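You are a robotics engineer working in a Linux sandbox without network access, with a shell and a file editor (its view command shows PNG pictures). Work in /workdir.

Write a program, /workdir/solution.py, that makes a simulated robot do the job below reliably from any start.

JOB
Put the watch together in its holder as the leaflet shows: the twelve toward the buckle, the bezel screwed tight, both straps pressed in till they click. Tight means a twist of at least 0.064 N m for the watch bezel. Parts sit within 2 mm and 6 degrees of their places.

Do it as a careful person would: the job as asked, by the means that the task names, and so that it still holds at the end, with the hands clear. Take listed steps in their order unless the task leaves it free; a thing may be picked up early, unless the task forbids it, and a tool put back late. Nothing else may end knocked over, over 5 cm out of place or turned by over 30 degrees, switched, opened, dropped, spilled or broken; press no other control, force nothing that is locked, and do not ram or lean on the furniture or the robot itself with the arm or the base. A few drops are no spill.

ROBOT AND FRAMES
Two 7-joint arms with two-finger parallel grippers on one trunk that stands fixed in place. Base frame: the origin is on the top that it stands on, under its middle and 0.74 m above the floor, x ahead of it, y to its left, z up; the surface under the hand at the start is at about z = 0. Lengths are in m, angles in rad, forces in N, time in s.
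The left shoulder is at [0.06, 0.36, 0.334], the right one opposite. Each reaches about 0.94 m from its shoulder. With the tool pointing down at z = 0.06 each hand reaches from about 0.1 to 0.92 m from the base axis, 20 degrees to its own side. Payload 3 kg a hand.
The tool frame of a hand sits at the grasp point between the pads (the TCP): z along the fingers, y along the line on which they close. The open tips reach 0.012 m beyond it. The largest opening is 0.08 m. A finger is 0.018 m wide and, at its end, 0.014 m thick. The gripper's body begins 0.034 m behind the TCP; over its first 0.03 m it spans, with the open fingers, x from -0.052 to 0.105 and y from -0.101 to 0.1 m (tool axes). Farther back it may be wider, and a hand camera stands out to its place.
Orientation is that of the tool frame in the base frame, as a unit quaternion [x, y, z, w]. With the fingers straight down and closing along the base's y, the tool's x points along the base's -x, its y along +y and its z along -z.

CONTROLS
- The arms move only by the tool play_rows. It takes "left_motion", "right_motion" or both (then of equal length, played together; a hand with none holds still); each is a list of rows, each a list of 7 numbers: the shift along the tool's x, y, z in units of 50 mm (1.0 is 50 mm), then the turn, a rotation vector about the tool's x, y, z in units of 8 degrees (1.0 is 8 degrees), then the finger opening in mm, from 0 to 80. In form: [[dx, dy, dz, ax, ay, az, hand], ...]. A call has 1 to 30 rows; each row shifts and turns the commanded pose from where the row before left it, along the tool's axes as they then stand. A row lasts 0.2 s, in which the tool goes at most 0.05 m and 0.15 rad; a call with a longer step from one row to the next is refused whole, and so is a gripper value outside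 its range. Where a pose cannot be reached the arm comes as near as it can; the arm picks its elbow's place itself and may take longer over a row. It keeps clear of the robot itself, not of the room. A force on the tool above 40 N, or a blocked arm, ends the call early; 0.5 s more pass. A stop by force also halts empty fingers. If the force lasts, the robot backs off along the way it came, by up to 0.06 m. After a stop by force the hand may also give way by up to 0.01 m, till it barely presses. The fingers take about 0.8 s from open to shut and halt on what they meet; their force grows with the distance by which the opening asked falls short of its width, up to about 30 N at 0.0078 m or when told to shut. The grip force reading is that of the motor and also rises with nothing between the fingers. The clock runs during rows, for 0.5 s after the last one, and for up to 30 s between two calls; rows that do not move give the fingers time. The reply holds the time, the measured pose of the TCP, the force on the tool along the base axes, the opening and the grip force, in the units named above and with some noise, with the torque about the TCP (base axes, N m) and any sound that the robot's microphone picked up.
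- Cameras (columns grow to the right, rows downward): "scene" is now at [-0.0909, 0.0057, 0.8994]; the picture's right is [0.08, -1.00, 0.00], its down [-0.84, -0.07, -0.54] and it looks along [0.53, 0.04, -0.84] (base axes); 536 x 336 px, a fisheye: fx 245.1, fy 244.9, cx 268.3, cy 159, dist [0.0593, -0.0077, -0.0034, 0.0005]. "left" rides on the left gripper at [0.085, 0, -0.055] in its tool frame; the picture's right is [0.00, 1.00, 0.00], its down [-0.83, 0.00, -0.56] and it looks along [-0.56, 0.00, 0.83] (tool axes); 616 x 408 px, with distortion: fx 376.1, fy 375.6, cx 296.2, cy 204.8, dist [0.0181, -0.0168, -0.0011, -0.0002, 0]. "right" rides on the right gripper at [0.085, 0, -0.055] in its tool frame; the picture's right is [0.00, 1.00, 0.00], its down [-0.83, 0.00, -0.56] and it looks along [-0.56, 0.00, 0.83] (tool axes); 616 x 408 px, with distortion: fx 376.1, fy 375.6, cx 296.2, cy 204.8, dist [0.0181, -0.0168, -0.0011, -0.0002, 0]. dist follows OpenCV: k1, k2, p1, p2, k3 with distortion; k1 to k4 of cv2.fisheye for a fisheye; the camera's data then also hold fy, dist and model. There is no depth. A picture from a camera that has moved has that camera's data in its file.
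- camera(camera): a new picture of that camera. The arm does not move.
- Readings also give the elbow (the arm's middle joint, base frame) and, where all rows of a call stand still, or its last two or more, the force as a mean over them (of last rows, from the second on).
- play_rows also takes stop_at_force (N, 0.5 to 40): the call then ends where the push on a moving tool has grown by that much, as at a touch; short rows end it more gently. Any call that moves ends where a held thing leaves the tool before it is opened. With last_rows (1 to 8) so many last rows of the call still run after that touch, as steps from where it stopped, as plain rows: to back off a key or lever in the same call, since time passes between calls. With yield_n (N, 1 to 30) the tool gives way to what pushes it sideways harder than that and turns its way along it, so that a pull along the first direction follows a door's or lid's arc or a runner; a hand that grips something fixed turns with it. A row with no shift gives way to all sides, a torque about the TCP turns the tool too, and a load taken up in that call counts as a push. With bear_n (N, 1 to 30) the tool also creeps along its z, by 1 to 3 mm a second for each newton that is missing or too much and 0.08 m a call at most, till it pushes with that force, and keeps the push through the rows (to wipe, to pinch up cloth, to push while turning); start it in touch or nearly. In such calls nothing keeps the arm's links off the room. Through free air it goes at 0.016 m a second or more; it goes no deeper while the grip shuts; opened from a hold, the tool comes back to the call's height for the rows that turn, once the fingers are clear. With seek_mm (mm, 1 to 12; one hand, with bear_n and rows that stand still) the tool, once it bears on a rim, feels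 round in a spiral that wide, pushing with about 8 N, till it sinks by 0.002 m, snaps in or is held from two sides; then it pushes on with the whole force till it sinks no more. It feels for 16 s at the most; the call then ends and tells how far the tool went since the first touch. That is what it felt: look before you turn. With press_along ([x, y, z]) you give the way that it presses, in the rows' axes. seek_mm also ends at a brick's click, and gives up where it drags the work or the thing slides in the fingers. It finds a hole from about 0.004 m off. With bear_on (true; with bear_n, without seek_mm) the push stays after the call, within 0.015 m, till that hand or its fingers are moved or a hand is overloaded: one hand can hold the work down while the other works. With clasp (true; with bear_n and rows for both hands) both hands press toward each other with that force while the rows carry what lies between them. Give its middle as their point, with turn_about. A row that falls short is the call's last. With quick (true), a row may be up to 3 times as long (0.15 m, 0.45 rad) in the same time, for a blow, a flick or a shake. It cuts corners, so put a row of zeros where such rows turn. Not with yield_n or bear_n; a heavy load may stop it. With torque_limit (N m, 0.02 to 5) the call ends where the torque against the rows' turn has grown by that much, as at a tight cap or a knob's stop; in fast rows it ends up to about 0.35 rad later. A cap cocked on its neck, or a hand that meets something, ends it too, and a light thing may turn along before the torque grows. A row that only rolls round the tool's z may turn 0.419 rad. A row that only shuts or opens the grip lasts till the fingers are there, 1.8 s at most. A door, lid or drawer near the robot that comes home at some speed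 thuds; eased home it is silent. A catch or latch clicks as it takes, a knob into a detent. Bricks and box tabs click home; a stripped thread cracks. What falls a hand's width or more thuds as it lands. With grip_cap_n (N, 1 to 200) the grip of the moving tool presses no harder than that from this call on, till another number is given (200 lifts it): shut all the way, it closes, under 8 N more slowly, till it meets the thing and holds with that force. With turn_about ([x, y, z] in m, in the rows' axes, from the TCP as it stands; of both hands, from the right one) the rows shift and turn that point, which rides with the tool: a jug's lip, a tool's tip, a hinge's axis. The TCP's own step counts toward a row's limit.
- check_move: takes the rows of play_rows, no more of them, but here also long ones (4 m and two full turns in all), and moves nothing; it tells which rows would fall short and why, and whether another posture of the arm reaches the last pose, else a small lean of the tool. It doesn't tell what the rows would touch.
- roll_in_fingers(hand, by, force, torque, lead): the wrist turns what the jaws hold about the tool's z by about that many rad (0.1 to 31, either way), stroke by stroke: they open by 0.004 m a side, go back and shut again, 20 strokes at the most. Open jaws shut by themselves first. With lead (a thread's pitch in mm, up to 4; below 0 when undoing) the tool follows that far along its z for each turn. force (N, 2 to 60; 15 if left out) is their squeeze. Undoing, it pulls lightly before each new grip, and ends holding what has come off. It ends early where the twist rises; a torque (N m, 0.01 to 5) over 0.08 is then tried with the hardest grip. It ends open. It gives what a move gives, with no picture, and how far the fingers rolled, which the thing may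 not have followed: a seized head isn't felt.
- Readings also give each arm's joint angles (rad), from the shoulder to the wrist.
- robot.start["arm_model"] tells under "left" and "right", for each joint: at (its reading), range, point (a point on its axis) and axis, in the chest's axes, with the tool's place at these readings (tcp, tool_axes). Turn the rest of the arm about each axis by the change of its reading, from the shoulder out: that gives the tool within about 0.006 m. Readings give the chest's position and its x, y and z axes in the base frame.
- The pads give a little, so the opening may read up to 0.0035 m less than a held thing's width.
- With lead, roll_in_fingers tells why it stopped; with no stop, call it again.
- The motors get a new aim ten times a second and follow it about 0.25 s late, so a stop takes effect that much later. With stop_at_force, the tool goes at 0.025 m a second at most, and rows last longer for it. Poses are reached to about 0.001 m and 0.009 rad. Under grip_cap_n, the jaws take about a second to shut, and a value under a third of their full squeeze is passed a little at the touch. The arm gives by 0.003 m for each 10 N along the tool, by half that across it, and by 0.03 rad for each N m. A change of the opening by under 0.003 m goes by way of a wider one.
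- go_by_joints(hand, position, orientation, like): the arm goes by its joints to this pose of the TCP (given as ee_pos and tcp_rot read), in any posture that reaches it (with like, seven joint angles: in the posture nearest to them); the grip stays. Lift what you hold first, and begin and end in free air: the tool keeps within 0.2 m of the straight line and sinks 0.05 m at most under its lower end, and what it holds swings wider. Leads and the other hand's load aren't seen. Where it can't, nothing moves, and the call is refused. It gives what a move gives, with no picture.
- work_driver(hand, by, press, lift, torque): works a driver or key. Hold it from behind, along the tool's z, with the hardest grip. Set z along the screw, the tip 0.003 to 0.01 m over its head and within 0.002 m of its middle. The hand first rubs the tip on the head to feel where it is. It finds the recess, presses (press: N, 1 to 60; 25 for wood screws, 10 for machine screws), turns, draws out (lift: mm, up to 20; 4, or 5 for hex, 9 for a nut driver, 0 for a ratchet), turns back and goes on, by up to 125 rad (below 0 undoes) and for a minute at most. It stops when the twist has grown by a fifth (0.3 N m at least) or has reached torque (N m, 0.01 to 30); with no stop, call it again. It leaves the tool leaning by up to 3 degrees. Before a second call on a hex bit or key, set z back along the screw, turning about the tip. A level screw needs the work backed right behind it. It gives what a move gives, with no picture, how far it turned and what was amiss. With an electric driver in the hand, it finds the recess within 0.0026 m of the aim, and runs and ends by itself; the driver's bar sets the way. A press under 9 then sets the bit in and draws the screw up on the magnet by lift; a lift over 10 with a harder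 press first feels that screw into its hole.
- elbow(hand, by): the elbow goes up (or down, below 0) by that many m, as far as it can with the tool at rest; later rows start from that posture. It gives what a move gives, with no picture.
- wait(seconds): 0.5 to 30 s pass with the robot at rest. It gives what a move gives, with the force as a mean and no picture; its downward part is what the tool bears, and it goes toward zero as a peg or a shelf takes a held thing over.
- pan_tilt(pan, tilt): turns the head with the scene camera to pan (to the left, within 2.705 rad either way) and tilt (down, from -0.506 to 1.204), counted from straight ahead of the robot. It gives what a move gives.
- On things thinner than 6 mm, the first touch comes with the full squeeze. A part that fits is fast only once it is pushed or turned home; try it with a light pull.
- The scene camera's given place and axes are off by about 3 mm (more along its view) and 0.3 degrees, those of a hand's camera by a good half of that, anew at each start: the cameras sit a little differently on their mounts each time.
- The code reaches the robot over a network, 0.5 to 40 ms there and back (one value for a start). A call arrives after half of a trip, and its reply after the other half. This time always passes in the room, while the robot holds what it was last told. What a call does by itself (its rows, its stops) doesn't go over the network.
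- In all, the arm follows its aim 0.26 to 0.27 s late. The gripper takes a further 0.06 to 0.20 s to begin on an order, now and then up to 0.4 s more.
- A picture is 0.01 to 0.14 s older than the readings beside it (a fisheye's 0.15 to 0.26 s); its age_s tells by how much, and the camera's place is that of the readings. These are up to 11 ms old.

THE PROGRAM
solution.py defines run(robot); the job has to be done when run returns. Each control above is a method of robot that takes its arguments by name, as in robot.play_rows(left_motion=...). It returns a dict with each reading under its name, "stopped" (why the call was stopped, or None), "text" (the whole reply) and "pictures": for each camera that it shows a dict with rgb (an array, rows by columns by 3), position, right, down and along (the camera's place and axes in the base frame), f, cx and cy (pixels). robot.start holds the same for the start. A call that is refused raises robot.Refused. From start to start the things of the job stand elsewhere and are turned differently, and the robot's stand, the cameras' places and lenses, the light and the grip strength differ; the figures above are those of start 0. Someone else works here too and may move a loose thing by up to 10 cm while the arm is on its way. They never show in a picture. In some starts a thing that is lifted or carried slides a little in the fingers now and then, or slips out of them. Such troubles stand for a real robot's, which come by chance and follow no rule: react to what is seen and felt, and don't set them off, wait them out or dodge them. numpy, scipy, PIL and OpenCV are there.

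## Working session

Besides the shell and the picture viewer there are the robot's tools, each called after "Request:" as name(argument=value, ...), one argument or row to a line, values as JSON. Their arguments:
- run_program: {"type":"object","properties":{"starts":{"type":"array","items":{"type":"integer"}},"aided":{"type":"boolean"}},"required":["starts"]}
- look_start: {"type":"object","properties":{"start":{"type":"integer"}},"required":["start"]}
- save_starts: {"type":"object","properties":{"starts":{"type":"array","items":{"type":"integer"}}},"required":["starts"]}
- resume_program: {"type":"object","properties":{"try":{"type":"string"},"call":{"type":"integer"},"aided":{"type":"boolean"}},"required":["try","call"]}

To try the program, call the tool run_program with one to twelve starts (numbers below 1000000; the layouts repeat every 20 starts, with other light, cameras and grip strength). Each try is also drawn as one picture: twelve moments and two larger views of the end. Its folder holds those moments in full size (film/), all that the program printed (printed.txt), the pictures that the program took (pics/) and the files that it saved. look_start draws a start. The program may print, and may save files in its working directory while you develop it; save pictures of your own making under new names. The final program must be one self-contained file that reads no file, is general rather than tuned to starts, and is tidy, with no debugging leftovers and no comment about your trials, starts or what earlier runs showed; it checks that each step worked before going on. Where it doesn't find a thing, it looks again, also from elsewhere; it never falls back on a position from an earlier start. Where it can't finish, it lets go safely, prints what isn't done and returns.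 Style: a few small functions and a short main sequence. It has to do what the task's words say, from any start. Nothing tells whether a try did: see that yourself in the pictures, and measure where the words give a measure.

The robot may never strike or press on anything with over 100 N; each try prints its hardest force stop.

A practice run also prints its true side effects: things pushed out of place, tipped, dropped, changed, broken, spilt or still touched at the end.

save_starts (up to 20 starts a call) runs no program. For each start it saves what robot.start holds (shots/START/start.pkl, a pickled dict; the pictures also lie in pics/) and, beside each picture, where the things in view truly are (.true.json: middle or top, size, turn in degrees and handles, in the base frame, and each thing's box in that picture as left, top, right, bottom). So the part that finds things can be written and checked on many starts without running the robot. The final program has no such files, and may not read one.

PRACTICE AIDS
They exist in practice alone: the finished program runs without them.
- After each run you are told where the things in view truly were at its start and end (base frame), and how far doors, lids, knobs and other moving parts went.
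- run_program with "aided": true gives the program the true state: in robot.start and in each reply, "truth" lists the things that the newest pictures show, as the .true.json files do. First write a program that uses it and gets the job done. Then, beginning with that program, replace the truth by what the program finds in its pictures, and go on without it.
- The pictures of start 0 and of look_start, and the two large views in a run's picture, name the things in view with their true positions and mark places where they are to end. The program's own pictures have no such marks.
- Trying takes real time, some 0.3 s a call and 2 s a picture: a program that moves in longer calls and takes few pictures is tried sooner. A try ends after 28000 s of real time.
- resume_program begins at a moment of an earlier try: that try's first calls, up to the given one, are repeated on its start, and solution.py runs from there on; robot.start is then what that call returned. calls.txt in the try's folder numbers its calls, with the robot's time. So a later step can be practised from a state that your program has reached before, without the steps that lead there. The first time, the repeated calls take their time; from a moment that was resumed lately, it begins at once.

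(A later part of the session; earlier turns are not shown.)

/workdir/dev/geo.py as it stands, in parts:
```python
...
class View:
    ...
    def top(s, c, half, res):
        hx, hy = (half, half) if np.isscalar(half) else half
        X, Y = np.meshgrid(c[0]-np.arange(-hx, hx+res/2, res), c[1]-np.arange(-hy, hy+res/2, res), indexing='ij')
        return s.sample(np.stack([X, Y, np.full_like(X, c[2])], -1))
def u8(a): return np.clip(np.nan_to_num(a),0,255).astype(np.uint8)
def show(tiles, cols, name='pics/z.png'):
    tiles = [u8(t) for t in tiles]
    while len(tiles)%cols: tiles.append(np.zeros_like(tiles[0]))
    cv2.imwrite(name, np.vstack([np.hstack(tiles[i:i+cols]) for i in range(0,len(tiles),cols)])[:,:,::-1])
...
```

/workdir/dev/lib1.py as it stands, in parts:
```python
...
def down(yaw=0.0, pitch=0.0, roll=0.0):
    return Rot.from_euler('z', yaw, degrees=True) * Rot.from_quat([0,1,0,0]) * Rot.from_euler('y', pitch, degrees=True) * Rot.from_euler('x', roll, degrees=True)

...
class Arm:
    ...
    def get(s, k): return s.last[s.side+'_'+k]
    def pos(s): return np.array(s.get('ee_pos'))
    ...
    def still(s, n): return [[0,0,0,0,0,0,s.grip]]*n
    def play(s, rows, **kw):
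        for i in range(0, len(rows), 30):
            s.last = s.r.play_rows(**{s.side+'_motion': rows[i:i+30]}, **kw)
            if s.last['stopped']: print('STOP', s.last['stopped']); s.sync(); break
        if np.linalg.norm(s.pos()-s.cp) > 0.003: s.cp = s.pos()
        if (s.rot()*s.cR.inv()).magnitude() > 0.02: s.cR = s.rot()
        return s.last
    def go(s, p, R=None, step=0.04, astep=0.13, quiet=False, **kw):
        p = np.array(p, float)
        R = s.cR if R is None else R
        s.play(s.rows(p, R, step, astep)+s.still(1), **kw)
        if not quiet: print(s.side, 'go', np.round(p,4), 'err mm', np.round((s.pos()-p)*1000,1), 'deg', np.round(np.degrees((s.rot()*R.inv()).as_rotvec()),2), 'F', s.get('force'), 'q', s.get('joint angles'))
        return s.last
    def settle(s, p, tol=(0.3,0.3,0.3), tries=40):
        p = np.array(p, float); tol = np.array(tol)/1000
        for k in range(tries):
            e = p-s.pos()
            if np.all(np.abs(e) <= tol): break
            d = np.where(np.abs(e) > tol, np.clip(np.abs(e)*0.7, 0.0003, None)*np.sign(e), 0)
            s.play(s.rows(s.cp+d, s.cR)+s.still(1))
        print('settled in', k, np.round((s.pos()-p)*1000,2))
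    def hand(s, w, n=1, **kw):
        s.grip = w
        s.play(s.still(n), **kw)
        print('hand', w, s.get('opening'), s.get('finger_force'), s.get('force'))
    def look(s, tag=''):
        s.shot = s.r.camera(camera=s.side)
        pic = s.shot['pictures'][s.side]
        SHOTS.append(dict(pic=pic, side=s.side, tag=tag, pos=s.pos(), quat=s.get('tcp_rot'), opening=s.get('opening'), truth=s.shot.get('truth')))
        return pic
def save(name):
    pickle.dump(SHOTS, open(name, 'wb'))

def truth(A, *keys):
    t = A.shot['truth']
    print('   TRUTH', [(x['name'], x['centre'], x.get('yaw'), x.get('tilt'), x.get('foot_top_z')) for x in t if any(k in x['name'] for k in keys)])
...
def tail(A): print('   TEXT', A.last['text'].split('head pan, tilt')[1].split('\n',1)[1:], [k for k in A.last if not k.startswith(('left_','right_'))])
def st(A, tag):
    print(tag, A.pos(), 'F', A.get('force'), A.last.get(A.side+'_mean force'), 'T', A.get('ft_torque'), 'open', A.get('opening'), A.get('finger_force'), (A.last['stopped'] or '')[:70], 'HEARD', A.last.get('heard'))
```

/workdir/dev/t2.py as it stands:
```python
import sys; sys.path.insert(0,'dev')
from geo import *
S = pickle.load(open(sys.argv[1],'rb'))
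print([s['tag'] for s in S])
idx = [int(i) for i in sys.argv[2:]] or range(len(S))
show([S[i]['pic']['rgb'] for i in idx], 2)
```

```bash
cd /workdir; cat dev/lib1.py > solution.py; cat >> solution.py <<'EOF'

def run(robot):
    A = Arm(robot, 'right')
    A.grip = 70
    B = np.array([0.2875, 0.1, 0]); C = B+[-0.0495,-0.0005,0]
    A.go(A.pos()+[0,0,0.04], step=0.01)
    lean = Rot.from_euler('y', -12, degrees=True)
    R = lean*down(90)
    back = R.apply([0,0,-0.012])
    for name, yroll, sg in (('buckle', -0.068, -1), ('long', 0.0575, 1)):
        A.grip = 34
        P = B+[0.0795,yroll+sg*0.026,0]
        g = P+[0,0,0.0225]+R.apply([0,0,0.0045])+back
        A.go(P+[0,0,0.09], R)
        A.go(g+R.apply([0,0,-0.02]), step=0.02); A.look('strap near'); truth(A, name)
        A.go(g, step=0.005); A.settle(g, (0.4,0.4,0.4), 12)
        A.hand(0, 1, grip_cap_n=20); A.play(A.still(3)); st(A, 'grip'); A.look('strap gripped'); truth(A, name)
        A.go(g+[0,0,0.035], step=0.01); A.look('strap lifted'); truth(A, name)
        T = g-P+C+[0,sg*(0.0255+0.026),0.01]
        A.go(T+[0,0,0.025], step=0.02); A.go(T+[0,0,0.016], step=0.005); A.settle(T+[0,0,0.016], (0.4,0.4,1), 12); A.look('strap above'); truth(A, name, 'case')
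        print('CALLMARK', A.last['t'])
        A.go(T+[0,0,-0.004], step=0.001, stop_at_force=5); st(A, 'touch'); A.look('strap touch'); truth(A, name, 'case')
        A.hand(34); A.go(A.pos()+R.apply([0,0,-0.03]), step=0.005); A.look('done'); truth(A, name, 'case')
    save('strap.pkl')
EOF
```

```text
(no output)
```

Request:
resume_program(
  try="runs/011_start8",
  call=209,
  aided=true,
)

```text
start 8: the program ran to its end; ended at 397 s after 71 calls; force stops 0; side effects: none; picture: runs/015_start8/film.png
truly, at the start (base frame, m): watch movement middle [0.303, 0.2, 0.026], turned -115.0 degrees; watch bezel middle [0.243, -0.068, 0.027], turned -90.0 degrees; buckle strap middle [0.367, -0.013, 0.024], turned -90.0 degrees; long watch strap middle [0.367, 0.211, 0.023], turned -90.0 degrees; watch leaflet middle [0.552, 0.184, 0.133], turned -89.0 degrees
truly, at the end (base frame, m): watch movement middle [0.238, 0.1, 0.034], turned -91.0 degrees; dial rim middle [0.238, 0.1, 0.038], turned -91.0 degrees; watch glass middle [0.238, 0.1, 0.04], turned -89.0 degrees; watch bezel middle [0.238, 0.1, 0.04], turned -87.0 degrees; buckle strap middle [0.237, 0.029, 0.036], turned -90.0 degrees; long watch strap middle [0.238, 0.178, 0.034], turned -90.0 degrees; open watch case middle [0.236, 0.1, 0.035], turned -89.0 degrees; watch board middle [0.288, 0.1, 0.018], turned -90.0 degrees; watch leaflet middle [0.552, 0.184, 0.133], turned -89.0 degrees
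ght go [0.367  0.1835 0.09  ] err mm [ 2.5 -0.4  0.7] deg [-0.    0.14  0.  ] F [0.5, -0.1, 0.6] q [0.913, 0.56, 0.159, 1.977, -0.51, 0.562, -0.101]
right go [0.3613 0.1835 0.0494] err mm [ 0.5 -0.4  0.4] deg [-0.    0.14  0.  ] F [-0.5, 0.1, 1.3] q [0.946, 0.641, 0.126, 1.965, -0.555, 0.497, -0.042]
   TRUTH [('long watch strap', [0.367, 0.211, 0.023], -90.0, 0, [0.021, 0.026])]
right go [0.3654 0.1835 0.0298] err mm [ 0.3 -0.3  0.6] deg [-0.    0.14  0.  ] F [0.4, -0.1, -0.1] q [0.953, 0.689, 0.11, 1.943, -0.571, 0.471, -0.03]
settled in 11 [ 0.06  0.7  -0.14]
hand 0 0.02 17.7 [-0.3, -1.1, -0.4]
grip [0.3654 0.1842 0.0296] F [0.1, 0.7, 0.5] [-0.08, -0.09, 0.32] T [0.01, 0.03, 0.02] open 0.02 17.8  HEARD None
   TRUTH [('long watch strap', [0.367, 0.211, 0.023], -90.0, 1, [0.021, 0.026])]
right go [0.3654 0.1835 0.0648] err mm [ 0.7 -1.5  0.3] deg [-0.    0.14  0.  ] F [-0.1, -0.3, -1.4] q [0.929, 0.609, 0.141, 1.974, -0.543, 0.52, -0.063]
   TRUTH [('long watch strap', [0.367, 0.209, 0.059], -90.0, 1, [0.056, 0.061])]
right go [0.2364 0.151  0.0648] err mm [0.5 0.7 1.5] deg [-0.    0.14  0.  ] F [-0.5, -0.3, 0.8] q [1.091, 0.452, 0.143, 2.244, -0.621, 0.45, 0.209]
right go [0.2364 0.151  0.0558] err mm [0.2 0.3 0.4] deg [-0.    0.14  0.  ] F [-0.6, 0.7, 0.3] q [1.1, 0.476, 0.131, 2.239, -0.641, 0.433, 0.227]
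settled in 0 [0.16 0.3  0.36]
   TRUTH [('long watch strap', [0.238, 0.178, 0.05], -90.0, 1, [0.048, 0.053]), ('open watch case', [0.236, 0.1, 0.035], -89.0, 0, [0.029, 0.041])]
CALLMARK 390.3
STOP stopped in row 15 (right hand): the force on the tool changed by as much as was asked; the commanded pose now lies on the row's line, as far along as the tool got
right go [0.2364 0.151  0.0358] err mm [1.2 0.1 8.4] deg [-0.08  0.06 -0.01] F [-0.7, 0.2, 1.6] q [1.11, 0.508, 0.115, 2.227, -0.661, 0.415, 0.246]
touch [0.2376 0.1511 0.0442] F [-0.7, 0.2, 1.6] None T [-0.01, -0.04, -0.01] open 0.02 17.6 stopped in row 15 (right hand): the force on the tool changed by as mu HEARD None
   TRUTH [('long watch strap', [0.239, 0.178, 0.038], -90.0, 1, [0.035, 0.041]), ('open watch case', [0.236, 0.1, 0.035], -89.0, 0, [0.029, 0.041])]
hand 34 0.0339 0.0 [0.1, -1.0, 0.6]
right go [0.231  0.1506 0.0734] err mm [-1.   0.3 -0.5] deg [0.08 0.08 0.01] F [-0.8, -0.2, -0.8] q [1.093, 0.431, 0.155, 2.258, -0.616, 0.463, 0.215]
   TRUTH [('long watch strap', [0.238, 0.178, 0.034], -90.0, 1, [0.031, 0.037]), ('open watch case', [0.236, 0.1, 0.035], -89.0, 0, [0.029, 0.041])]
```

```bash
cd /workdir; cut -c1-220 runs/015_start8/printed.txt; python dev/t2.py runs/015_start8/strap.pkl 1 2 5 7 8 11
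```

```text
right go [0.2383 0.0993 0.0898] err mm [-0.4  0.1 -0.8] deg [ 0.32 -0.02  0.07] F [-0.2, -0.7, -0.6] q [0.852, 0.312, 0.318, 2.426, -0.209, 0.412, -0.089]
right go [0.367 0.006 0.09 ] err mm [ 0.1 -0.4 -1.7] deg [0.22 0.06 0.19] F [-0.5, 0.1, 0.3] q [0.799, 0.264, 0.033, 2.515, -0.634, 0.271, -0.138]
right go [0.3613 0.006  0.0494] err mm [-1.5 -0.6  0.5] deg [-0.08  0.06 -0.01] F [0.1, -0.3, 0.3] q [0.876, 0.374, -0.052, 2.485, -0.763, 0.195, 0.002]
   TRUTH [('buckle strap', [0.367, -0.013, 0.024], -90.0, 0, [0.021, 0.027])]
right go [0.3654 0.006  0.0298] err mm [-0.9 -0.   0.5] deg [-0.08  0.06 -0.01] F [-1.0, 0.5, 0.1] q [0.902, 0.44, -0.093, 2.45, -0.805, 0.157, 0.04]
settled in 11 [-0.14 -0.1   0.06]
hand 0 0.0196 19.3 [-0.1, -0.2, -0.2]
grip [0.3653 0.0059 0.0298] F [-0.2, -1.2, -0.1] [-0.11, 0.11, -0.09] T [0.01, 0.0, 0.01] open 0.0196 19.5  HEARD None
   TRUTH [('buckle strap', [0.367, -0.013, 0.024], -90.0, 2, [0.02, 0.027])]
right go [0.3654 0.006  0.0648] err mm [-1.   0.3 -1.3] deg [-0.08  0.06 -0.01] F [-0.8, 0.5, -0.5] q [0.836, 0.337, -0.012, 2.491, -0.719, 0.229, -0.049]
   TRUTH [('buckle strap', [0.366, -0.013, 0.057], -90.0, 2, [0.054, 0.061])]
right go [0.2364 0.048  0.0648] err mm [-0.6 -0.5 -1.5] deg [-0.08  0.06 -0.01] F [-0.4, 0.1, 0.3] q [1.075, 0.286, 0.042, 2.557, -0.777, 0.286, 0.29]
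right go [0.2364 0.048  0.0558] err mm [-0.6  0.2 -1.8] deg [-0.08  0.06 -0.01] F [-0.4, -0.6, 0.1] q [1.089, 0.316, 0.023, 2.545, -0.812, 0.269, 0.323]
settled in 11 [-0.74 -0.    0.06]
   TRUTH [('buckle strap', [0.237, 0.029, 0.05], -90.0, 2, [0.046, 0.053]), ('open watch case', [0.236, 0.1, 0.035], -89.0, 0, [0.029, 0.041])]
CALLMARK 360.1
STOP stopped in row 15 (right hand): the force on the tool changed by as much as was asked; the commanded pose now lies on the row's line, as far along as the tool got
right go [0.2364 0.048  0.0358] err mm [-1.2  0.2  7.8] deg [-0.    0.14  0.  ] F [-1.2, 0.4, 1.2] q [1.105, 0.349, 0.0, 2.532, -0.852, 0.248, 0.363]
touch [0.2352 0.0482 0.0436] F [-1.2, 0.4, 1.2] None T [0.03, 0.03, 0.01] open 0.0196 19.5 stopped in row 15 (right hand): the force on the tool changed by as mu HEARD None
   TRUTH [('buckle strap', [0.237, 0.029, 0.037], -90.0, 2, [0.034, 0.041]), ('open watch case', [0.236, 0.1, 0.035], -89.0, 0, [0.029, 0.041])]
hand 34 0.0337 0.1 [0.3, 0.2, 0.9]
right go [0.229  0.0481 0.0727] err mm [ 1.  -0.1  0.3] deg [0. 0. 0.] F [0.7, -0.1, -0.6] q [1.065, 0.251, 0.07, 2.573, -0.745, 0.305, 0.272]
   TRUTH [('buckle strap', [0.237, 0.029, 0.036], -90.0, 3, [0.031, 0.041]), ('open watch case', [0.236, 0.1, 0.035], -89.0, 0, [0.029, 0.041])]
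right go [0.367  0.1835 0.09  ] err mm [ 2.5 -0.4  0.7] deg [-0.    0.14  0.  ] F [0.5, -0.1, 0.6] q [0.913, 0.56, 0.159, 1.977, -0.51, 0.562, -0.101]
right go [0.3613 0.1835 0.0494] err mm [ 0.5 -0.4  0.4] deg [-0.    0.14  0.  ] F [-0.5, 0.1, 1.3] q [0.946, 0.641, 0.126, 1.965, -0.555, 0.497, -0.042]
   TRUTH [('long watch strap', [0.367, 0.211, 0.023], -90.0, 0, [0.021, 0.026])]
right go [0.3654 0.1835 0.0298] err mm [ 0.3 -0.3  0.6] deg [-0.    0.14  0.  ] F [0.4, -0.1, -0.1] q [0.953, 0.689, 0.11, 1.943, -0.571, 0.471, -0.03]
settled in 11 [ 0.06  0.7  -0.14]
hand 0 0.02 17.7 [-0.3, -1.1, -0.4]
grip [0.3654 0.1842 0.0296] F [0.1, 0.7, 0.5] [-0.08, -0.09, 0.32] T [0.01, 0.03, 0.02] open 0.02 17.8  HEARD None
   TRUTH [('long watch strap', [0.367, 0.211, 0.023], -90.0, 1, [0.021, 0.026])]
right go [0.3654 0.1835 0.0648] err mm [ 0.7 -1.5  0.3] deg [-0.    0.14  0.  ] F [-0.1, -0.3, -1.4] q [0.929, 0.609, 0.141, 1.974, -0.543, 0.52, -0.063]
   TRUTH [('long watch strap', [0.367, 0.209, 0.059], -90.0, 1, [0.056, 0.061])]
right go [0.2364 0.151  0.0648] err mm [0.5 0.7 1.5] deg [-0.    0.14  0.  ] F [-0.5, -0.3, 0.8] q [1.091, 0.452, 0.143, 2.244, -0.621, 0.45, 0.209]
right go [0.2364 0.151  0.0558] err mm [0.2 0.3 0.4] deg [-0.    0.14  0.  ] F [-0.6, 0.7, 0.3] q [1.1, 0.476, 0.131, 2.239, -0.641, 0.433, 0.227]
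settled in 0 [0.16 0.3  0.36]
   TRUTH [('long watch strap', [0.238, 0.178, 0.05], -90.0, 1, [0.048, 0.053]), ('open watch case', [0.236, 0.1, 0.035], -89.0, 0, [0.029, 0.041])]
CALLMARK 390.3
STOP stopped in row 15 (right hand): the force on the tool changed by as much as was asked; the commanded pose now lies on the row's line, as far along as the tool got
right go [0.2364 0.151  0.0358] err mm [1.2 0.1 8.4] deg [-0.08  0.06 -0.01] F [-0.7, 0.2, 1.6] q [1.11, 0.508, 0.115, 2.227, -0.661, 0.415, 0.246]
touch [0.2376 0.1511 0.0442] F [-0.7, 0.2, 1.6] None T [-0.01, -0.04, -0.01] open 0.02 17.6 stopped in row 15 (right hand): the force on the tool changed by as mu HEARD None
   TRUTH [('long watch strap', [0.239, 0.178, 0.038], -90.0, 1, [0.035, 0.041]), ('open watch case', [0.236, 0.1, 0.035], -89.0, 0, [0.029, 0.041])]
hand 34 0.0339 0.0 [0.1, -1.0, 0.6]
right go [0.231  0.1506 0.0734] err mm [-1.   0.3 -0.5] deg [0.08 0.08 0.01] F [-0.8, -0.2, -0.8] q [1.093, 0.431, 0.155, 2.258, -0.616, 0.463, 0.215]
   TRUTH [('long watch strap', [0.238, 0.178, 0.034], -90.0, 1, [0.031, 0.037]), ('open watch case', [0.236, 0.1, 0.035], -89.0, 0, [0.029, 0.041])]
['strap near', 'strap gripped', 'strap lifted', 'strap above', 'strap touch', 'done', 'strap near', 'strap gripped', 'strap lifted', 'strap above', 'strap touch', 'done']
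```

View /workdir/pics/z.png

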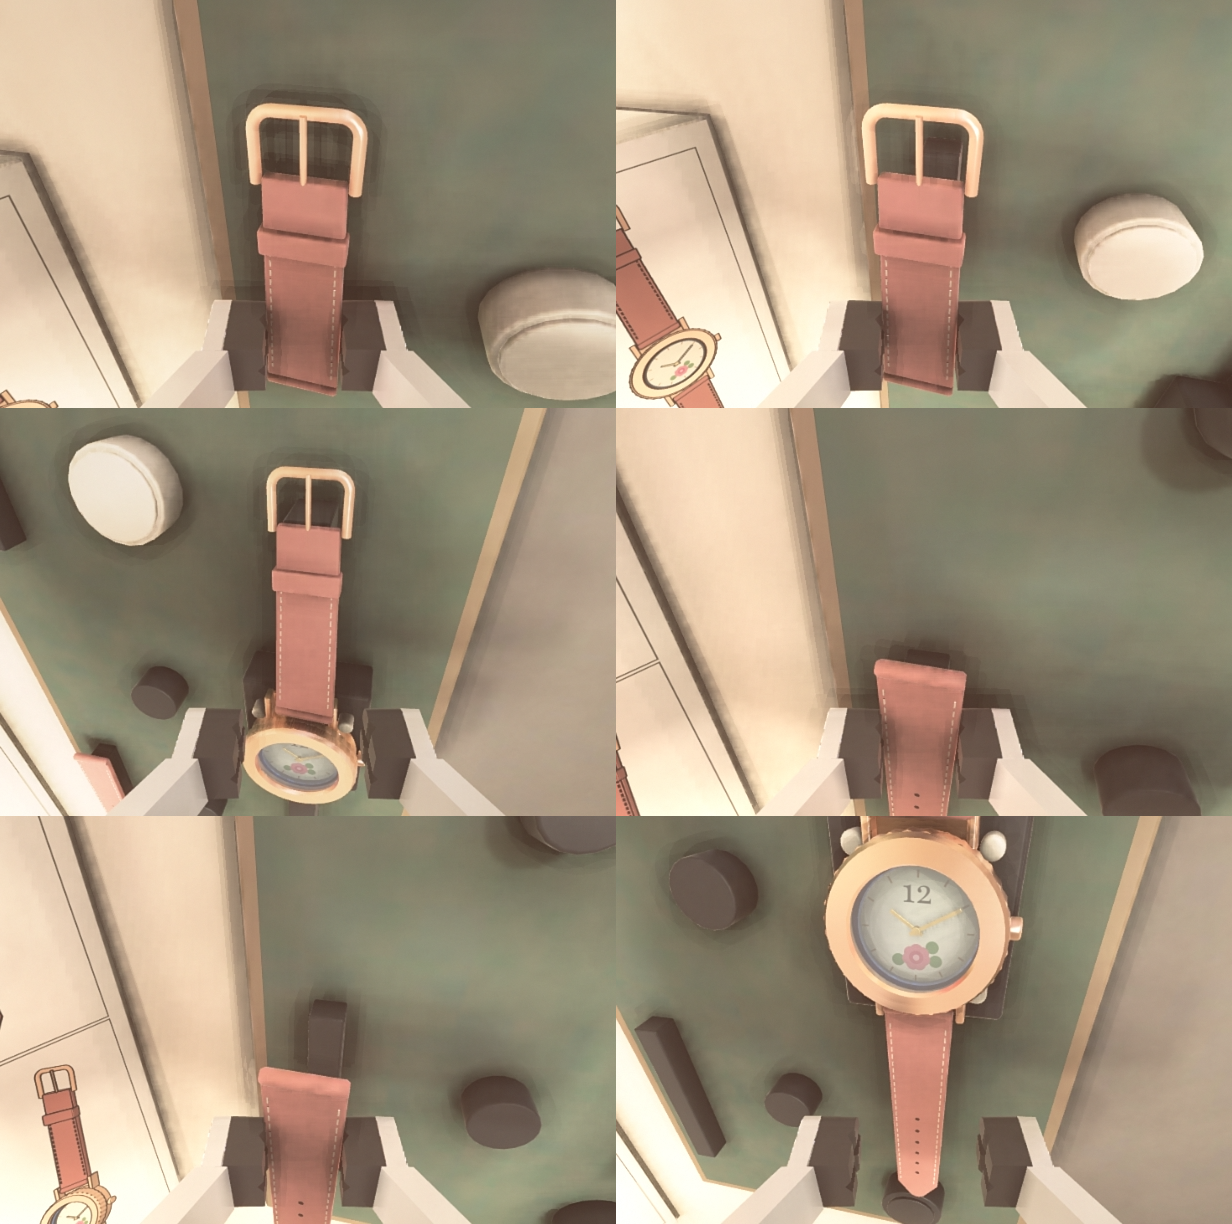

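```bash
cd /workdir; grep -n "camera" runs/015_start8/calls.txt | tail -12; cat > dev/t3.py <<'EOF'
import sys; sys.path.insert(0,'dev')
from geo import *
S = pickle.load(open('runs/007_start0/cal0.pkl','rb'))
T=[]
for i in (0,1,2,3,4,5):
    v = View(S[i]['pic'], np.array([0,0,0.003,0,0,0]))
    t = u8(v.top([0.238,0,0.029], 0.05, 0.00025)*1.5).copy()
    for k in range(0,401,40):
        cv2.line(t,(k,0),(k,8),(255,255,0)); cv2.line(t,(0,k),(8,k),(255,255,0)); cv2.line(t,(k,196),(k,204),(0,255,255))
    T.append(t)
show(T,3)
EOF
python dev/t3.py
```

```text
213:213 328.4 s camera
229:229 344.0 s camera
231:231 345.5 s camera
246:246 360.2 s camera
248:248 363.8 s camera
251:251 366.7 s camera
254:254 369.9 s camera
270:270 385.4 s camera
272:272 387.0 s camera
275:275 390.3 s camera
277:277 393.8 s camera
280:280 396.8 s camera
```

View /workdir/pics/z.png

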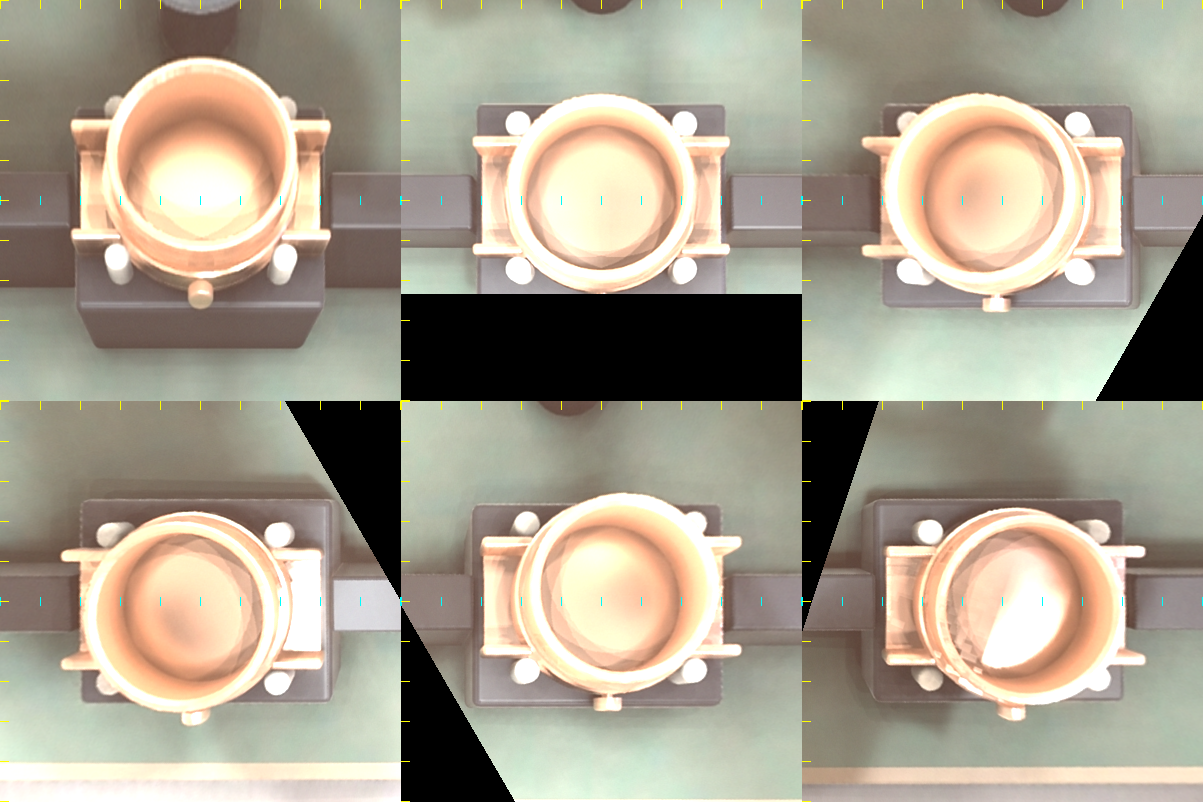

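```bash
cd /workdir; cat dev/lib1.py > solution.py; cat >> solution.py <<'EOF'

def run(robot):
    A = Arm(robot, 'right'); A.grip = 0
    B = np.array([0.2875, 0.1, 0]); C = B+[-0.0495,-0.0005,0]
    lean = Rot.from_euler('y', -12, degrees=True)
    R = lean*down(90)
    back = R.apply([0,0,-0.012])
    for name, yroll, sg, dx, dy in (('buckle', -0.068, -1, 0.0018, -0.001), ('long', 0.0575, 1, -0.0015, -0.0015)):
        P = B+[0.0795,yroll+sg*0.026,0]
        g = P+[0,0,0.0225]+R.apply([0,0,0.0045])+back
        T = g-P+C+[dx,dy+sg*(0.0255+0.026),0.01]
        if name == 'long':
            A.grip = 34
            A.go(P+[0,0,0.09], R)
            A.go(g+R.apply([0,0,-0.02]), step=0.02)
            A.go(g, step=0.005); A.settle(g, (0.4,0.4,0.4), 12)
            A.hand(0, 1, grip_cap_n=20); A.play(A.still(3)); st(A, 'grip'); A.look('strap gripped'); truth(A, name)
            A.go(g+[0,0,0.035], step=0.01); A.look('strap lifted'); truth(A, name)
            A.go(T+[0,0,0.025], step=0.02)
        A.go(T+[0,0,0.016], R, step=0.005); A.settle(T+[0,0,0.016], (0.4,0.4,1), 12); A.look('strap above'); truth(A, name, 'case')
        A.go(T+[0,0,-0.004], step=0.002, stop_at_force=3); st(A, 'touch'); A.look('strap touch'); truth(A, name, 'case')
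        t0 = A.last['t']
        A.play(A.still(5), bear_n=6, seek_mm=4, press_along=[float(v) for v in R.inv().apply([0,0,-1])]); st(A, 'seek'); tail(A); print(A.last['t']-t0); A.look('strap seek'); truth(A, name, 'case')
        A.hand(34); A.go(A.pos()+R.apply([0,0,-0.03]), step=0.005); A.look('done'); truth(A, name, 'case')
    save('strap.pkl')
EOF
```

```text
(no output)
```

Request:
resume_program(
  try="runs/015_start8",
  call=246,
  aided=true,
)

```text
start 8: the program ran to its end; ended at 411 s after 39 calls; force stops 0; side effects: none; picture: runs/016_start8/film.png
truly, at the start (base frame, m): watch movement middle [0.303, 0.2, 0.026], turned -115.0 degrees; watch bezel middle [0.243, -0.068, 0.027], turned -90.0 degrees; buckle strap middle [0.367, -0.013, 0.024], turned -90.0 degrees; long watch strap middle [0.367, 0.211, 0.023], turned -90.0 degrees; watch leaflet middle [0.552, 0.184, 0.133], turned -89.0 degrees
truly, at the end (base frame, m): watch movement middle [0.239, 0.096, 0.034], turned -92.0 degrees; dial rim middle [0.238, 0.096, 0.038], turned -92.0 degrees; watch glass middle [0.239, 0.096, 0.04], turned -90.0 degrees; watch bezel middle [0.239, 0.096, 0.04], turned -88.0 degrees; buckle strap middle [0.238, 0.026, 0.034], turned -91.0 degrees; long watch strap middle [0.239, 0.176, 0.034], turned -90.0 degrees; open watch case middle [0.237, 0.096, 0.035], turned -90.0 degrees; watch board middle [0.289, 0.096, 0.018], turned -90.0 degrees; watch leaflet middle [0.552, 0.184, 0.133], turned -89.0 degrees
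1 -0.5 -1.4] deg [ 0.09 -0.09 -0.07] F [-0.9, 0.1, 1.2] q [0.932, 0.614, 0.138, 1.972, -0.55, 0.515, -0.052]
   TRUTH [('long watch strap', [0.367, 0.21, 0.057], -90.0, 0, [0.055, 0.06])]
right go [0.2349 0.1495 0.0648] err mm [ 0.7 -0.2 -0.4] deg [ 0.09 -0.09 -0.07] F [-0.1, -0.1, 0.2] q [1.096, 0.452, 0.136, 2.253, -0.635, 0.442, 0.227]
right go [0.2349 0.1495 0.0558] err mm [ 0.3 -0.1 -0.8] deg [ 0.09 -0.09 -0.07] F [0.3, 0.0, 0.1] q [1.105, 0.475, 0.124, 2.246, -0.653, 0.426, 0.243]
settled in 0 [ 0.26 -0.1  -0.84]
   TRUTH [('long watch strap', [0.237, 0.176, 0.049], -90.0, 0, [0.047, 0.051]), ('open watch case', [0.236, 0.099, 0.035], -90.0, 0, [0.029, 0.041])]
STOP stopped in row 7 (right hand): the force on the tool changed by as much as was asked; the commanded pose now lies on the row's line, as far along as the tool got
right go [0.2349 0.1495 0.0358] err mm [0.1 0.  7.3] deg [ 0.09 -0.09 -0.07] F [-0.7, -0.3, 0.2] q [1.117, 0.506, 0.11, 2.234, -0.672, 0.408, 0.264]
touch [0.235  0.1495 0.0431] F [-0.7, -0.3, 0.2] None T [-0.01, 0.0, -0.01] open 0.02 17.4 stopped in row 7 (right hand): the force on the tool changed by as muc HEARD None
   TRUTH [('long watch strap', [0.236, 0.176, 0.037], -90.0, 2, [0.033, 0.04]), ('open watch case', [0.236, 0.099, 0.035], -90.0, 0, [0.029, 0.041])]
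STOP stopped in row 5 (right hand): it sank and bears again, or is held from two sides; the commanded pose is now the measured one
seek [0.2379 0.1495 0.0395] F [0.5, -0.6, 0.5] [0.31, 0.68, 5.55] T [-0.01, 0.02, 0.02] open 0.0193 19.1 stopped in row 5 (right hand): it sank and bears again, or is held fro HEARD None
   TEXT ['stopped in row 5 (right hand): it sank and bears again, or is held from two sides; the commanded pose is now the measured one'] ['stopped', 'text', 't', "right joints allow a turn about the tool's z of", 'the right tool went since the first touch', 'chest position', 'chest axes', 'head pan, tilt', 'stopped in row 5 (right hand)', 'truth', 'pictures']
13.599999999999966
   TRUTH [('long watch strap', [0.239, 0.176, 0.034], -90.0, 7, [0.03, 0.038]), ('open watch case', [0.237, 0.096, 0.035], -90.0, 0, [0.029, 0.041])]
hand 34 0.0346 0.1 [-0.3, 0.3, 0.4]
right go [0.2317 0.1494 0.0687] err mm [-0.3  0.4 -0.4] deg [ 0.02  0.   -0.16] F [0.6, 0.3, 0.5] q [1.101, 0.44, 0.14, 2.26, -0.646, 0.445, 0.246]
   TRUTH [('long watch strap', [0.239, 0.176, 0.034], -90.0, 1, [0.031, 0.037]), ('open watch case', [0.237, 0.096, 0.035], -90.0, 0, [0.029, 0.041])]
```

```bash
cd /workdir; cut -c1-300 runs/016_start8/printed.txt
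```

```text
right go [0.2382 0.047  0.0558] err mm [-0.1 -0.  -0.8] deg [-0.08  0.06 -0.01] F [0.4, 0.6, 0.0] q [1.082, 0.314, 0.024, 2.546, -0.808, 0.269, 0.314]
settled in 0 [-0.14 -0.   -0.84]
   TRUTH [('buckle strap', [0.24, 0.028, 0.049], -90.0, 2, [0.046, 0.052]), ('open watch case', [0.236, 0.1, 0.035], -89.0, 0, [0.029, 0.041])]
STOP stopped in row 10 (right hand): the force on the tool changed by as much as was asked; the commanded pose now lies on the row's line, as far along as the tool got
right go [0.2382 0.047  0.0358] err mm [-0.6 -0.7  4. ] deg [-0.    0.14  0.  ] F [-1.5, 0.1, 1.4] q [1.108, 0.361, -0.012, 2.529, -0.869, 0.237, 0.372]
touch [0.2376 0.0463 0.0398] F [-1.5, 0.1, 1.4] None T [0.0, 0.03, 0.02] open 0.0197 19.2 stopped in row 10 (right hand): the force on the tool changed by as mu HEARD None
   TRUTH [('buckle strap', [0.239, 0.027, 0.034], -90.0, 2, [0.03, 0.037]), ('open watch case', [0.236, 0.1, 0.035], -89.0, 0, [0.029, 0.041])]
STOP stopped in row 5 (right hand): it sank and bears again, or is held from two sides; the commanded pose is now the measured one
seek [0.2377 0.0472 0.0401] F [-1.1, 1.5, 0.8] [-2.45, -1.11, 5.33] T [0.01, -0.03, 0.04] open 0.0197 18.8 stopped in row 5 (right hand): it sank and bears again, or is held fro HEARD snap
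   TEXT ['heard: snap\nstopped in row 5 (right hand): it sank and bears again, or is held from two sides; the commanded pose is now the measured one'] ['stopped', 'text', 't', "right joints allow a turn about the tool's z of", 'the right tool went since the first touch', 'chest position', 'chest axe
2.1999999999999886
   TRUTH [('buckle strap', [0.239, 0.028, 0.034], -90.0, 2, [0.031, 0.037]), ('open watch case', [0.236, 0.099, 0.036], -89.0, 1, [0.029, 0.042])]
hand 34 0.0338 0.0 [-0.6, 0.3, -0.2]
right go [0.2321 0.0464 0.0692] err mm [ 1.1 -0.9 -0.8] deg [ 0.09  0.09 -0.07] F [0.4, 0.2, -0.1] q [1.07, 0.265, 0.051, 2.573, -0.777, 0.288, 0.288]
   TRUTH [('buckle strap', [0.238, 0.029, 0.034], -90.0, 0, [0.031, 0.037]), ('open watch case', [0.236, 0.099, 0.035], -90.0, 0, [0.029, 0.041])]
right go [0.367  0.1835 0.09  ] err mm [2.7 1.4 0.1] deg [ 0.09  0.07 -0.07] F [0.0, 0.3, -0.2] q [0.916, 0.564, 0.157, 1.974, -0.515, 0.56, -0.091]
right go [0.3613 0.1835 0.0494] err mm [-2.  -2.3 -0.1] deg [ 0.09 -0.09 -0.07] F [0.0, 0.1, 0.0] q [0.951, 0.635, 0.122, 1.977, -0.565, 0.489, -0.026]
right go [0.3654 0.1835 0.0298] err mm [ 0.1  0.9 -1.3] deg [ 0.09 -0.09 -0.07] F [0.2, -0.5, -0.4] q [0.956, 0.695, 0.106, 1.939, -0.578, 0.468, -0.019]
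settled in 11 [ 0.26  0.7  -0.24]
hand 0 0.02 17.7 [0.3, -0.3, 0.7]
grip [0.3657 0.1841 0.0295] F [-0.3, 0.1, -0.2] [0.15, 0.27, -0.04] T [0.0, 0.0, 0.02] open 0.02 17.4  HEARD None
   TRUTH [('long watch strap', [0.367, 0.211, 0.023], -90.0, 0, [0.021, 0.026])]
right go [0.3654 0.1835 0.0648] err mm [-0.1 -0.5 -1.4] deg [ 0.09 -0.09 -0.07] F [-0.9, 0.1, 1.2] q [0.932, 0.614, 0.138, 1.972, -0.55, 0.515, -0.052]
   TRUTH [('long watch strap', [0.367, 0.21, 0.057], -90.0, 0, [0.055, 0.06])]
right go [0.2349 0.1495 0.0648] err mm [ 0.7 -0.2 -0.4] deg [ 0.09 -0.09 -0.07] F [-0.1, -0.1, 0.2] q [1.096, 0.452, 0.136, 2.253, -0.635, 0.442, 0.227]
right go [0.2349 0.1495 0.0558] err mm [ 0.3 -0.1 -0.8] deg [ 0.09 -0.09 -0.07] F [0.3, 0.0, 0.1] q [1.105, 0.475, 0.124, 2.246, -0.653, 0.426, 0.243]
settled in 0 [ 0.26 -0.1  -0.84]
   TRUTH [('long watch strap', [0.237, 0.176, 0.049], -90.0, 0, [0.047, 0.051]), ('open watch case', [0.236, 0.099, 0.035], -90.0, 0, [0.029, 0.041])]
STOP stopped in row 7 (right hand): the force on the tool changed by as much as was asked; the commanded pose now lies on the row's line, as far along as the tool got
right go [0.2349 0.1495 0.0358] err mm [0.1 0.  7.3] deg [ 0.09 -0.09 -0.07] F [-0.7, -0.3, 0.2] q [1.117, 0.506, 0.11, 2.234, -0.672, 0.408, 0.264]
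touch [0.235  0.1495 0.0431] F [-0.7, -0.3, 0.2] None T [-0.01, 0.0, -0.01] open 0.02 17.4 stopped in row 7 (right hand): the force on the tool changed by as muc HEARD None
   TRUTH [('long watch strap', [0.236, 0.176, 0.037], -90.0, 2, [0.033, 0.04]), ('open watch case', [0.236, 0.099, 0.035], -90.0, 0, [0.029, 0.041])]
STOP stopped in row 5 (right hand): it sank and bears again, or is held from two sides; the commanded pose is now the measured one
seek [0.2379 0.1495 0.0395] F [0.5, -0.6, 0.5] [0.31, 0.68, 5.55] T [-0.01, 0.02, 0.02] open 0.0193 19.1 stopped in row 5 (right hand): it sank and bears again, or is held fro HEARD None
   TEXT ['stopped in row 5 (right hand): it sank and bears again, or is held from two sides; the commanded pose is now the measured one'] ['stopped', 'text', 't', "right joints allow a turn about the tool's z of", 'the right tool went since the first touch', 'chest position', 'chest axes', 'head pan
13.599999999999966
   TRUTH [('long watch strap', [0.239, 0.176, 0.034], -90.0, 7, [0.03, 0.038]), ('open watch case', [0.237, 0.096, 0.035], -90.0, 0, [0.029, 0.041])]
hand 34 0.0346 0.1 [-0.3, 0.3, 0.4]
right go [0.2317 0.1494 0.0687] err mm [-0.3  0.4 -0.4] deg [ 0.02  0.   -0.16] F [0.6, 0.3, 0.5] q [1.101, 0.44, 0.14, 2.26, -0.646, 0.445, 0.246]
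   TRUTH [('long watch strap', [0.239, 0.176, 0.034], -90.0, 1, [0.031, 0.037]), ('open watch case', [0.237, 0.096, 0.035], -90.0, 0, [0.029, 0.041])]
```

```bash
cd /workdir; grep "camera" runs/010_start8/calls.txt | head -12; cat dev/lib1.py > solution.py; cat >> solution.py <<'EOF'

def run(robot):
    A = Arm(robot, 'right'); A.grip = 0
    B = np.array([0.2875, 0.1, 0]); C = B+[-0.0495,0,0]
    TIP = 0.012
    first = True
    for name, dx, dy, ztip, yaw0, miss in (('spacer',-0.045,0.165,0.025,130,(0,0.0015)), ('watch movement',0.015,0.1,0.025,65,(0,-0.0015)), ('rim',0.015,-0.1,0.0232,90,(0.0015,0)), ('glass',0.025,0,0.0228,90,(0,0.0015))):
        print('=====', name)
        P = B+[dx,dy,0]
        offx = 0
        if not first:
            A.grip = 50
            A.go(P+[0,0,0.065], down(yaw0), quiet=True); A.go(P+[0,0,ztip+TIP+0.001], step=0.01, quiet=True); A.settle(P+[0,0,ztip+TIP], (0.5,0.5,0.25))
            A.hand(0, 1, grip_cap_n=5); A.play(A.still(3)); print(A.get('opening'), A.get('finger_force'))
            off = A.pos()-P; off[2] = 0
            offx = down(yaw0).inv().apply(off)[0]
            A.go(P+[0,0,0.07], step=0.01, quiet=True)
            A.go(C+[0,0,0.07], down(90), step=0.02, quiet=True)
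        first = False
        T = C+down(90).apply([offx,0,0])+[miss[0],miss[1],0.044+TIP]
        A.go(T, down(90), step=0.003, quiet=True); A.settle(T, (0.25,0.25,0.4)); A.look(name+' low'); truth(A, name, 'case')
        A.hand(44, 1); st(A, 'released'); A.look(name+' released'); truth(A, name, 'case')
        A.go(C+down(90).apply([-0.06,0,-0.075]), step=0.02, quiet=True); A.look(name+' top'); truth(A, name, 'case')
        t = [x for x in A.shot['truth'] if name in x['name']]
        if t and t[0]['tilt'] == 0: continue
        yaw = 90 if miss[0] else 0
        A.grip = 46
        A.go(C+[0,0,0.07], down(yaw), quiet=True); Q = C+[0,0,0.0417+TIP]; A.go(Q, step=0.004, quiet=True); A.settle(Q, (0.4,0.4,0.25))
        for w in (36, 33):
            A.hand(w, 2, grip_cap_n=3); st(A, 'squeeze'); A.look(name+' squeezed'); truth(A, name, 'case')
        A.hand(46); A.go(Q+[0,0,0.015], quiet=True)
        A.go(C+down(90).apply([-0.06,0,-0.075]), down(90), step=0.02, quiet=True); A.look(name+' top'); truth(A, name, 'case')
    save('drop.pkl')
EOF
```

```text
14 19.9 s camera
63 66.8 s camera
75 81.6 s camera
81 87.9 s camera
100 109.2 s camera
107 116.5 s camera
124 134.7 s camera
157 166.3 s camera
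172 184.3 s camera
197 207.6 s camera
199 209.8 s camera
201 227.6 s camera
```

Request:
resume_program(
  try="runs/010_start8",
  call=14,
  aided=true,
)

```text
start 8: the program ran to its end; ended at 145 s after 127 calls; force stops 0; side effects: none; picture: runs/017_start8/film.png
truly, at the start (base frame, m): watch movement middle [0.303, 0.2, 0.026], turned -115.0 degrees; watch bezel middle [0.243, -0.068, 0.027], turned -90.0 degrees; buckle strap middle [0.367, -0.013, 0.024], turned -90.0 degrees; long watch strap middle [0.367, 0.211, 0.023], turned -90.0 degrees; watch leaflet middle [0.552, 0.184, 0.133], turned -89.0 degrees
truly, at the end (base frame, m): watch movement middle [0.238, 0.1, 0.034], turned -91.0 degrees; dial rim middle [0.238, 0.099, 0.038], turned -90.0 degrees; watch glass middle [0.238, 0.1, 0.04], turned -89.0 degrees; watch bezel middle [0.243, -0.068, 0.027], turned -90.0 degrees; long watch strap middle [0.367, 0.211, 0.023], turned -90.0 degrees; open watch case middle [0.236, 0.1, 0.035], turned -90.0 degrees; watch board middle [0.288, 0.1, 0.018], turned -90.0 degrees; watch leaflet middle [0.552, 0.184, 0.133], turned -89.0 degrees
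[0.0, 0.6, -0.5] [0.06, -0.1, -0.12] T [0.03, -0.01, 0.0] open 0.044 0.1  HEARD None
   TRUTH [('movement spacer ring', [0.238, 0.1, 0.034], -131.0, 0, [0.032, 0.036]), ('open watch case', [0.236, 0.1, 0.035], -90.0, 0, [0.029, 0.041])]
   TRUTH [('movement spacer ring', [0.238, 0.1, 0.034], -131.0, 0, [0.032, 0.036]), ('open watch case', [0.236, 0.1, 0.035], -90.0, 0, [0.029, 0.041])]
===== watch movement
settled in 15 [ 0.3 -0.3  0.1]
hand 0 0.0361 4.0 [-0.4, -0.6, 0.7]
0.0361 3.8
settled in 13 [-0.2   0.15  0.1 ]
   TRUTH [('watch movement', [0.238, 0.099, 0.045], -90.0, 1, [0.042, 0.048]), ('open watch case', [0.236, 0.1, 0.035], -90.0, 0, [0.029, 0.041])]
hand 44 0.0438 0.1 [0.5, 0.8, -1.1]
released [0.2377 0.0985 0.0561] F [0.5, 0.8, -1.1] [0.3, 0.14, -0.17] T [-0.01, 0.0, -0.01] open 0.0438 0.1  HEARD None
   TRUTH [('watch movement', [0.238, 0.1, 0.035], -91.0, 0, [0.032, 0.037]), ('open watch case', [0.236, 0.1, 0.035], -90.0, 0, [0.029, 0.041])]
   TRUTH [('watch movement', [0.238, 0.1, 0.035], -91.0, 0, [0.032, 0.037]), ('open watch case', [0.236, 0.1, 0.035], -90.0, 0, [0.029, 0.041])]
===== rim
settled in 1 [-0.2  0.5  0. ]
hand 0 0.0359 7.9 [0.1, 0.1, 0.2]
0.0359 8.1
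settled in 5 [ 0.1  0.  -0.3]
   TRUTH [('dial rim', [0.24, 0.1, 0.045], -90.0, 1, [0.043, 0.046]), ('open watch case', [0.236, 0.1, 0.035], -90.0, 0, [0.029, 0.041])]
hand 44 0.0439 0.0 [0.1, 0.7, -0.4]
released [0.2396 0.1005 0.0557] F [0.1, 0.7, -0.4] [-0.02, 0.01, -0.16] T [0.03, -0.02, 0.0] open 0.0439 0.0  HEARD None
   TRUTH [('dial rim', [0.238, 0.1, 0.038], -90.0, 0, [0.037, 0.039]), ('open watch case', [0.236, 0.1, 0.035], -90.0, 0, [0.029, 0.041])]
   TRUTH [('dial rim', [0.238, 0.1, 0.038], -90.0, 0, [0.037, 0.039]), ('open watch case', [0.236, 0.1, 0.035], -90.0, 0, [0.029, 0.041])]
===== glass
settled in 23 [0.4 0.4 0.1]
hand 0 0.036 4.1 [-1.4, 0.0, -0.1]
0.036 4.6
settled in 16 [-0.2 -0.1 -0.3]
   TRUTH [('watch glass', [0.238, 0.102, 0.045], -90.0, 1, [0.044, 0.046]), ('open watch case', [0.236, 0.1, 0.035], -90.0, 0, [0.029, 0.041])]
hand 44 0.0442 0.1 [0.7, -0.5, 0.0]
released [0.2378 0.1021 0.0556] F [0.7, -0.5, 0.0] [0.05, -0.01, 0.2] T [0.01, 0.05, 0.05] open 0.0442 0.1  HEARD None
   TRUTH [('watch glass', [0.238, 0.1, 0.04], -89.0, 0, [0.039, 0.042]), ('open watch case', [0.236, 0.1, 0.035], -90.0, 0, [0.029, 0.041])]
   TRUTH [('watch glass', [0.238, 0.1, 0.04], -89.0, 0, [0.039, 0.042]), ('open watch case', [0.236, 0.1, 0.035], -90.0, 0, [0.029, 0.041])]
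```

```bash
cd /workdir; cut -c1-200 runs/017_start8/printed.txt
```

```text
===== spacer
settled in 12 [0.1 0.  0.1]
   TRUTH [('movement spacer ring', [0.238, 0.101, 0.045], -130.0, 0, [0.042, 0.047]), ('open watch case', [0.236, 0.1, 0.035], -90.0, 0, [0.029, 0.041])]
hand 44 0.044 0.1 [0.0, 0.6, -0.5]
released [0.238  0.1013 0.0553] F [0.0, 0.6, -0.5] [0.06, -0.1, -0.12] T [0.03, -0.01, 0.0] open 0.044 0.1  HEARD None
   TRUTH [('movement spacer ring', [0.238, 0.1, 0.034], -131.0, 0, [0.032, 0.036]), ('open watch case', [0.236, 0.1, 0.035], -90.0, 0, [0.029, 0.041])]
   TRUTH [('movement spacer ring', [0.238, 0.1, 0.034], -131.0, 0, [0.032, 0.036]), ('open watch case', [0.236, 0.1, 0.035], -90.0, 0, [0.029, 0.041])]
===== watch movement
settled in 15 [ 0.3 -0.3  0.1]
hand 0 0.0361 4.0 [-0.4, -0.6, 0.7]
0.0361 3.8
settled in 13 [-0.2   0.15  0.1 ]
   TRUTH [('watch movement', [0.238, 0.099, 0.045], -90.0, 1, [0.042, 0.048]), ('open watch case', [0.236, 0.1, 0.035], -90.0, 0, [0.029, 0.041])]
hand 44 0.0438 0.1 [0.5, 0.8, -1.1]
released [0.2377 0.0985 0.0561] F [0.5, 0.8, -1.1] [0.3, 0.14, -0.17] T [-0.01, 0.0, -0.01] open 0.0438 0.1  HEARD None
   TRUTH [('watch movement', [0.238, 0.1, 0.035], -91.0, 0, [0.032, 0.037]), ('open watch case', [0.236, 0.1, 0.035], -90.0, 0, [0.029, 0.041])]
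   TRUTH [('watch movement', [0.238, 0.1, 0.035], -91.0, 0, [0.032, 0.037]), ('open watch case', [0.236, 0.1, 0.035], -90.0, 0, [0.029, 0.041])]
===== rim
settled in 1 [-0.2  0.5  0. ]
hand 0 0.0359 7.9 [0.1, 0.1, 0.2]
0.0359 8.1
settled in 5 [ 0.1  0.  -0.3]
   TRUTH [('dial rim', [0.24, 0.1, 0.045], -90.0, 1, [0.043, 0.046]), ('open watch case', [0.236, 0.1, 0.035], -90.0, 0, [0.029, 0.041])]
hand 44 0.0439 0.0 [0.1, 0.7, -0.4]
released [0.2396 0.1005 0.0557] F [0.1, 0.7, -0.4] [-0.02, 0.01, -0.16] T [0.03, -0.02, 0.0] open 0.0439 0.0  HEARD None
   TRUTH [('dial rim', [0.238, 0.1, 0.038], -90.0, 0, [0.037, 0.039]), ('open watch case', [0.236, 0.1, 0.035], -90.0, 0, [0.029, 0.041])]
   TRUTH [('dial rim', [0.238, 0.1, 0.038], -90.0, 0, [0.037, 0.039]), ('open watch case', [0.236, 0.1, 0.035], -90.0, 0, [0.029, 0.041])]
===== glass
settled in 23 [0.4 0.4 0.1]
hand 0 0.036 4.1 [-1.4, 0.0, -0.1]
0.036 4.6
settled in 16 [-0.2 -0.1 -0.3]
   TRUTH [('watch glass', [0.238, 0.102, 0.045], -90.0, 1, [0.044, 0.046]), ('open watch case', [0.236, 0.1, 0.035], -90.0, 0, [0.029, 0.041])]
hand 44 0.0442 0.1 [0.7, -0.5, 0.0]
released [0.2378 0.1021 0.0556] F [0.7, -0.5, 0.0] [0.05, -0.01, 0.2] T [0.01, 0.05, 0.05] open 0.0442 0.1  HEARD None
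   TRUTH [('watch glass', [0.238, 0.1, 0.04], -89.0, 0, [0.039, 0.042]), ('open watch case', [0.236, 0.1, 0.035], -90.0, 0, [0.029, 0.041])]
   TRUTH [('watch glass', [0.238, 0.1, 0.04], -89.0, 0, [0.039, 0.042]), ('open watch case', [0.236, 0.1, 0.035], -90.0, 0, [0.029, 0.041])]
```

```bash
cd /workdir; sed -i 's/(0,0.0015)), (.watch movement/(0,0.003)), ('"'"'watch movement/; s/(0,-0.0015))/(0,-0.003))/; s/(0.0015,0))/(0.003,0))/; s/90,(0,0.0015)))/90,(0,0.003)))/' solution.py; grep -n "for name, dx" solution.py
```

```text
82:    for name, dx, dy, ztip, yaw0, miss in (('spacer',-0.045,0.165,0.025,130,(0,0.003)), ('watch movement',0.015,0.1,0.025,65,(0,-0.003)), ('rim',0.015,-0.1,0.0232,90,(0.003,0)), ('glass',0.025,0,0.0228,90,(0,0.003))):
```

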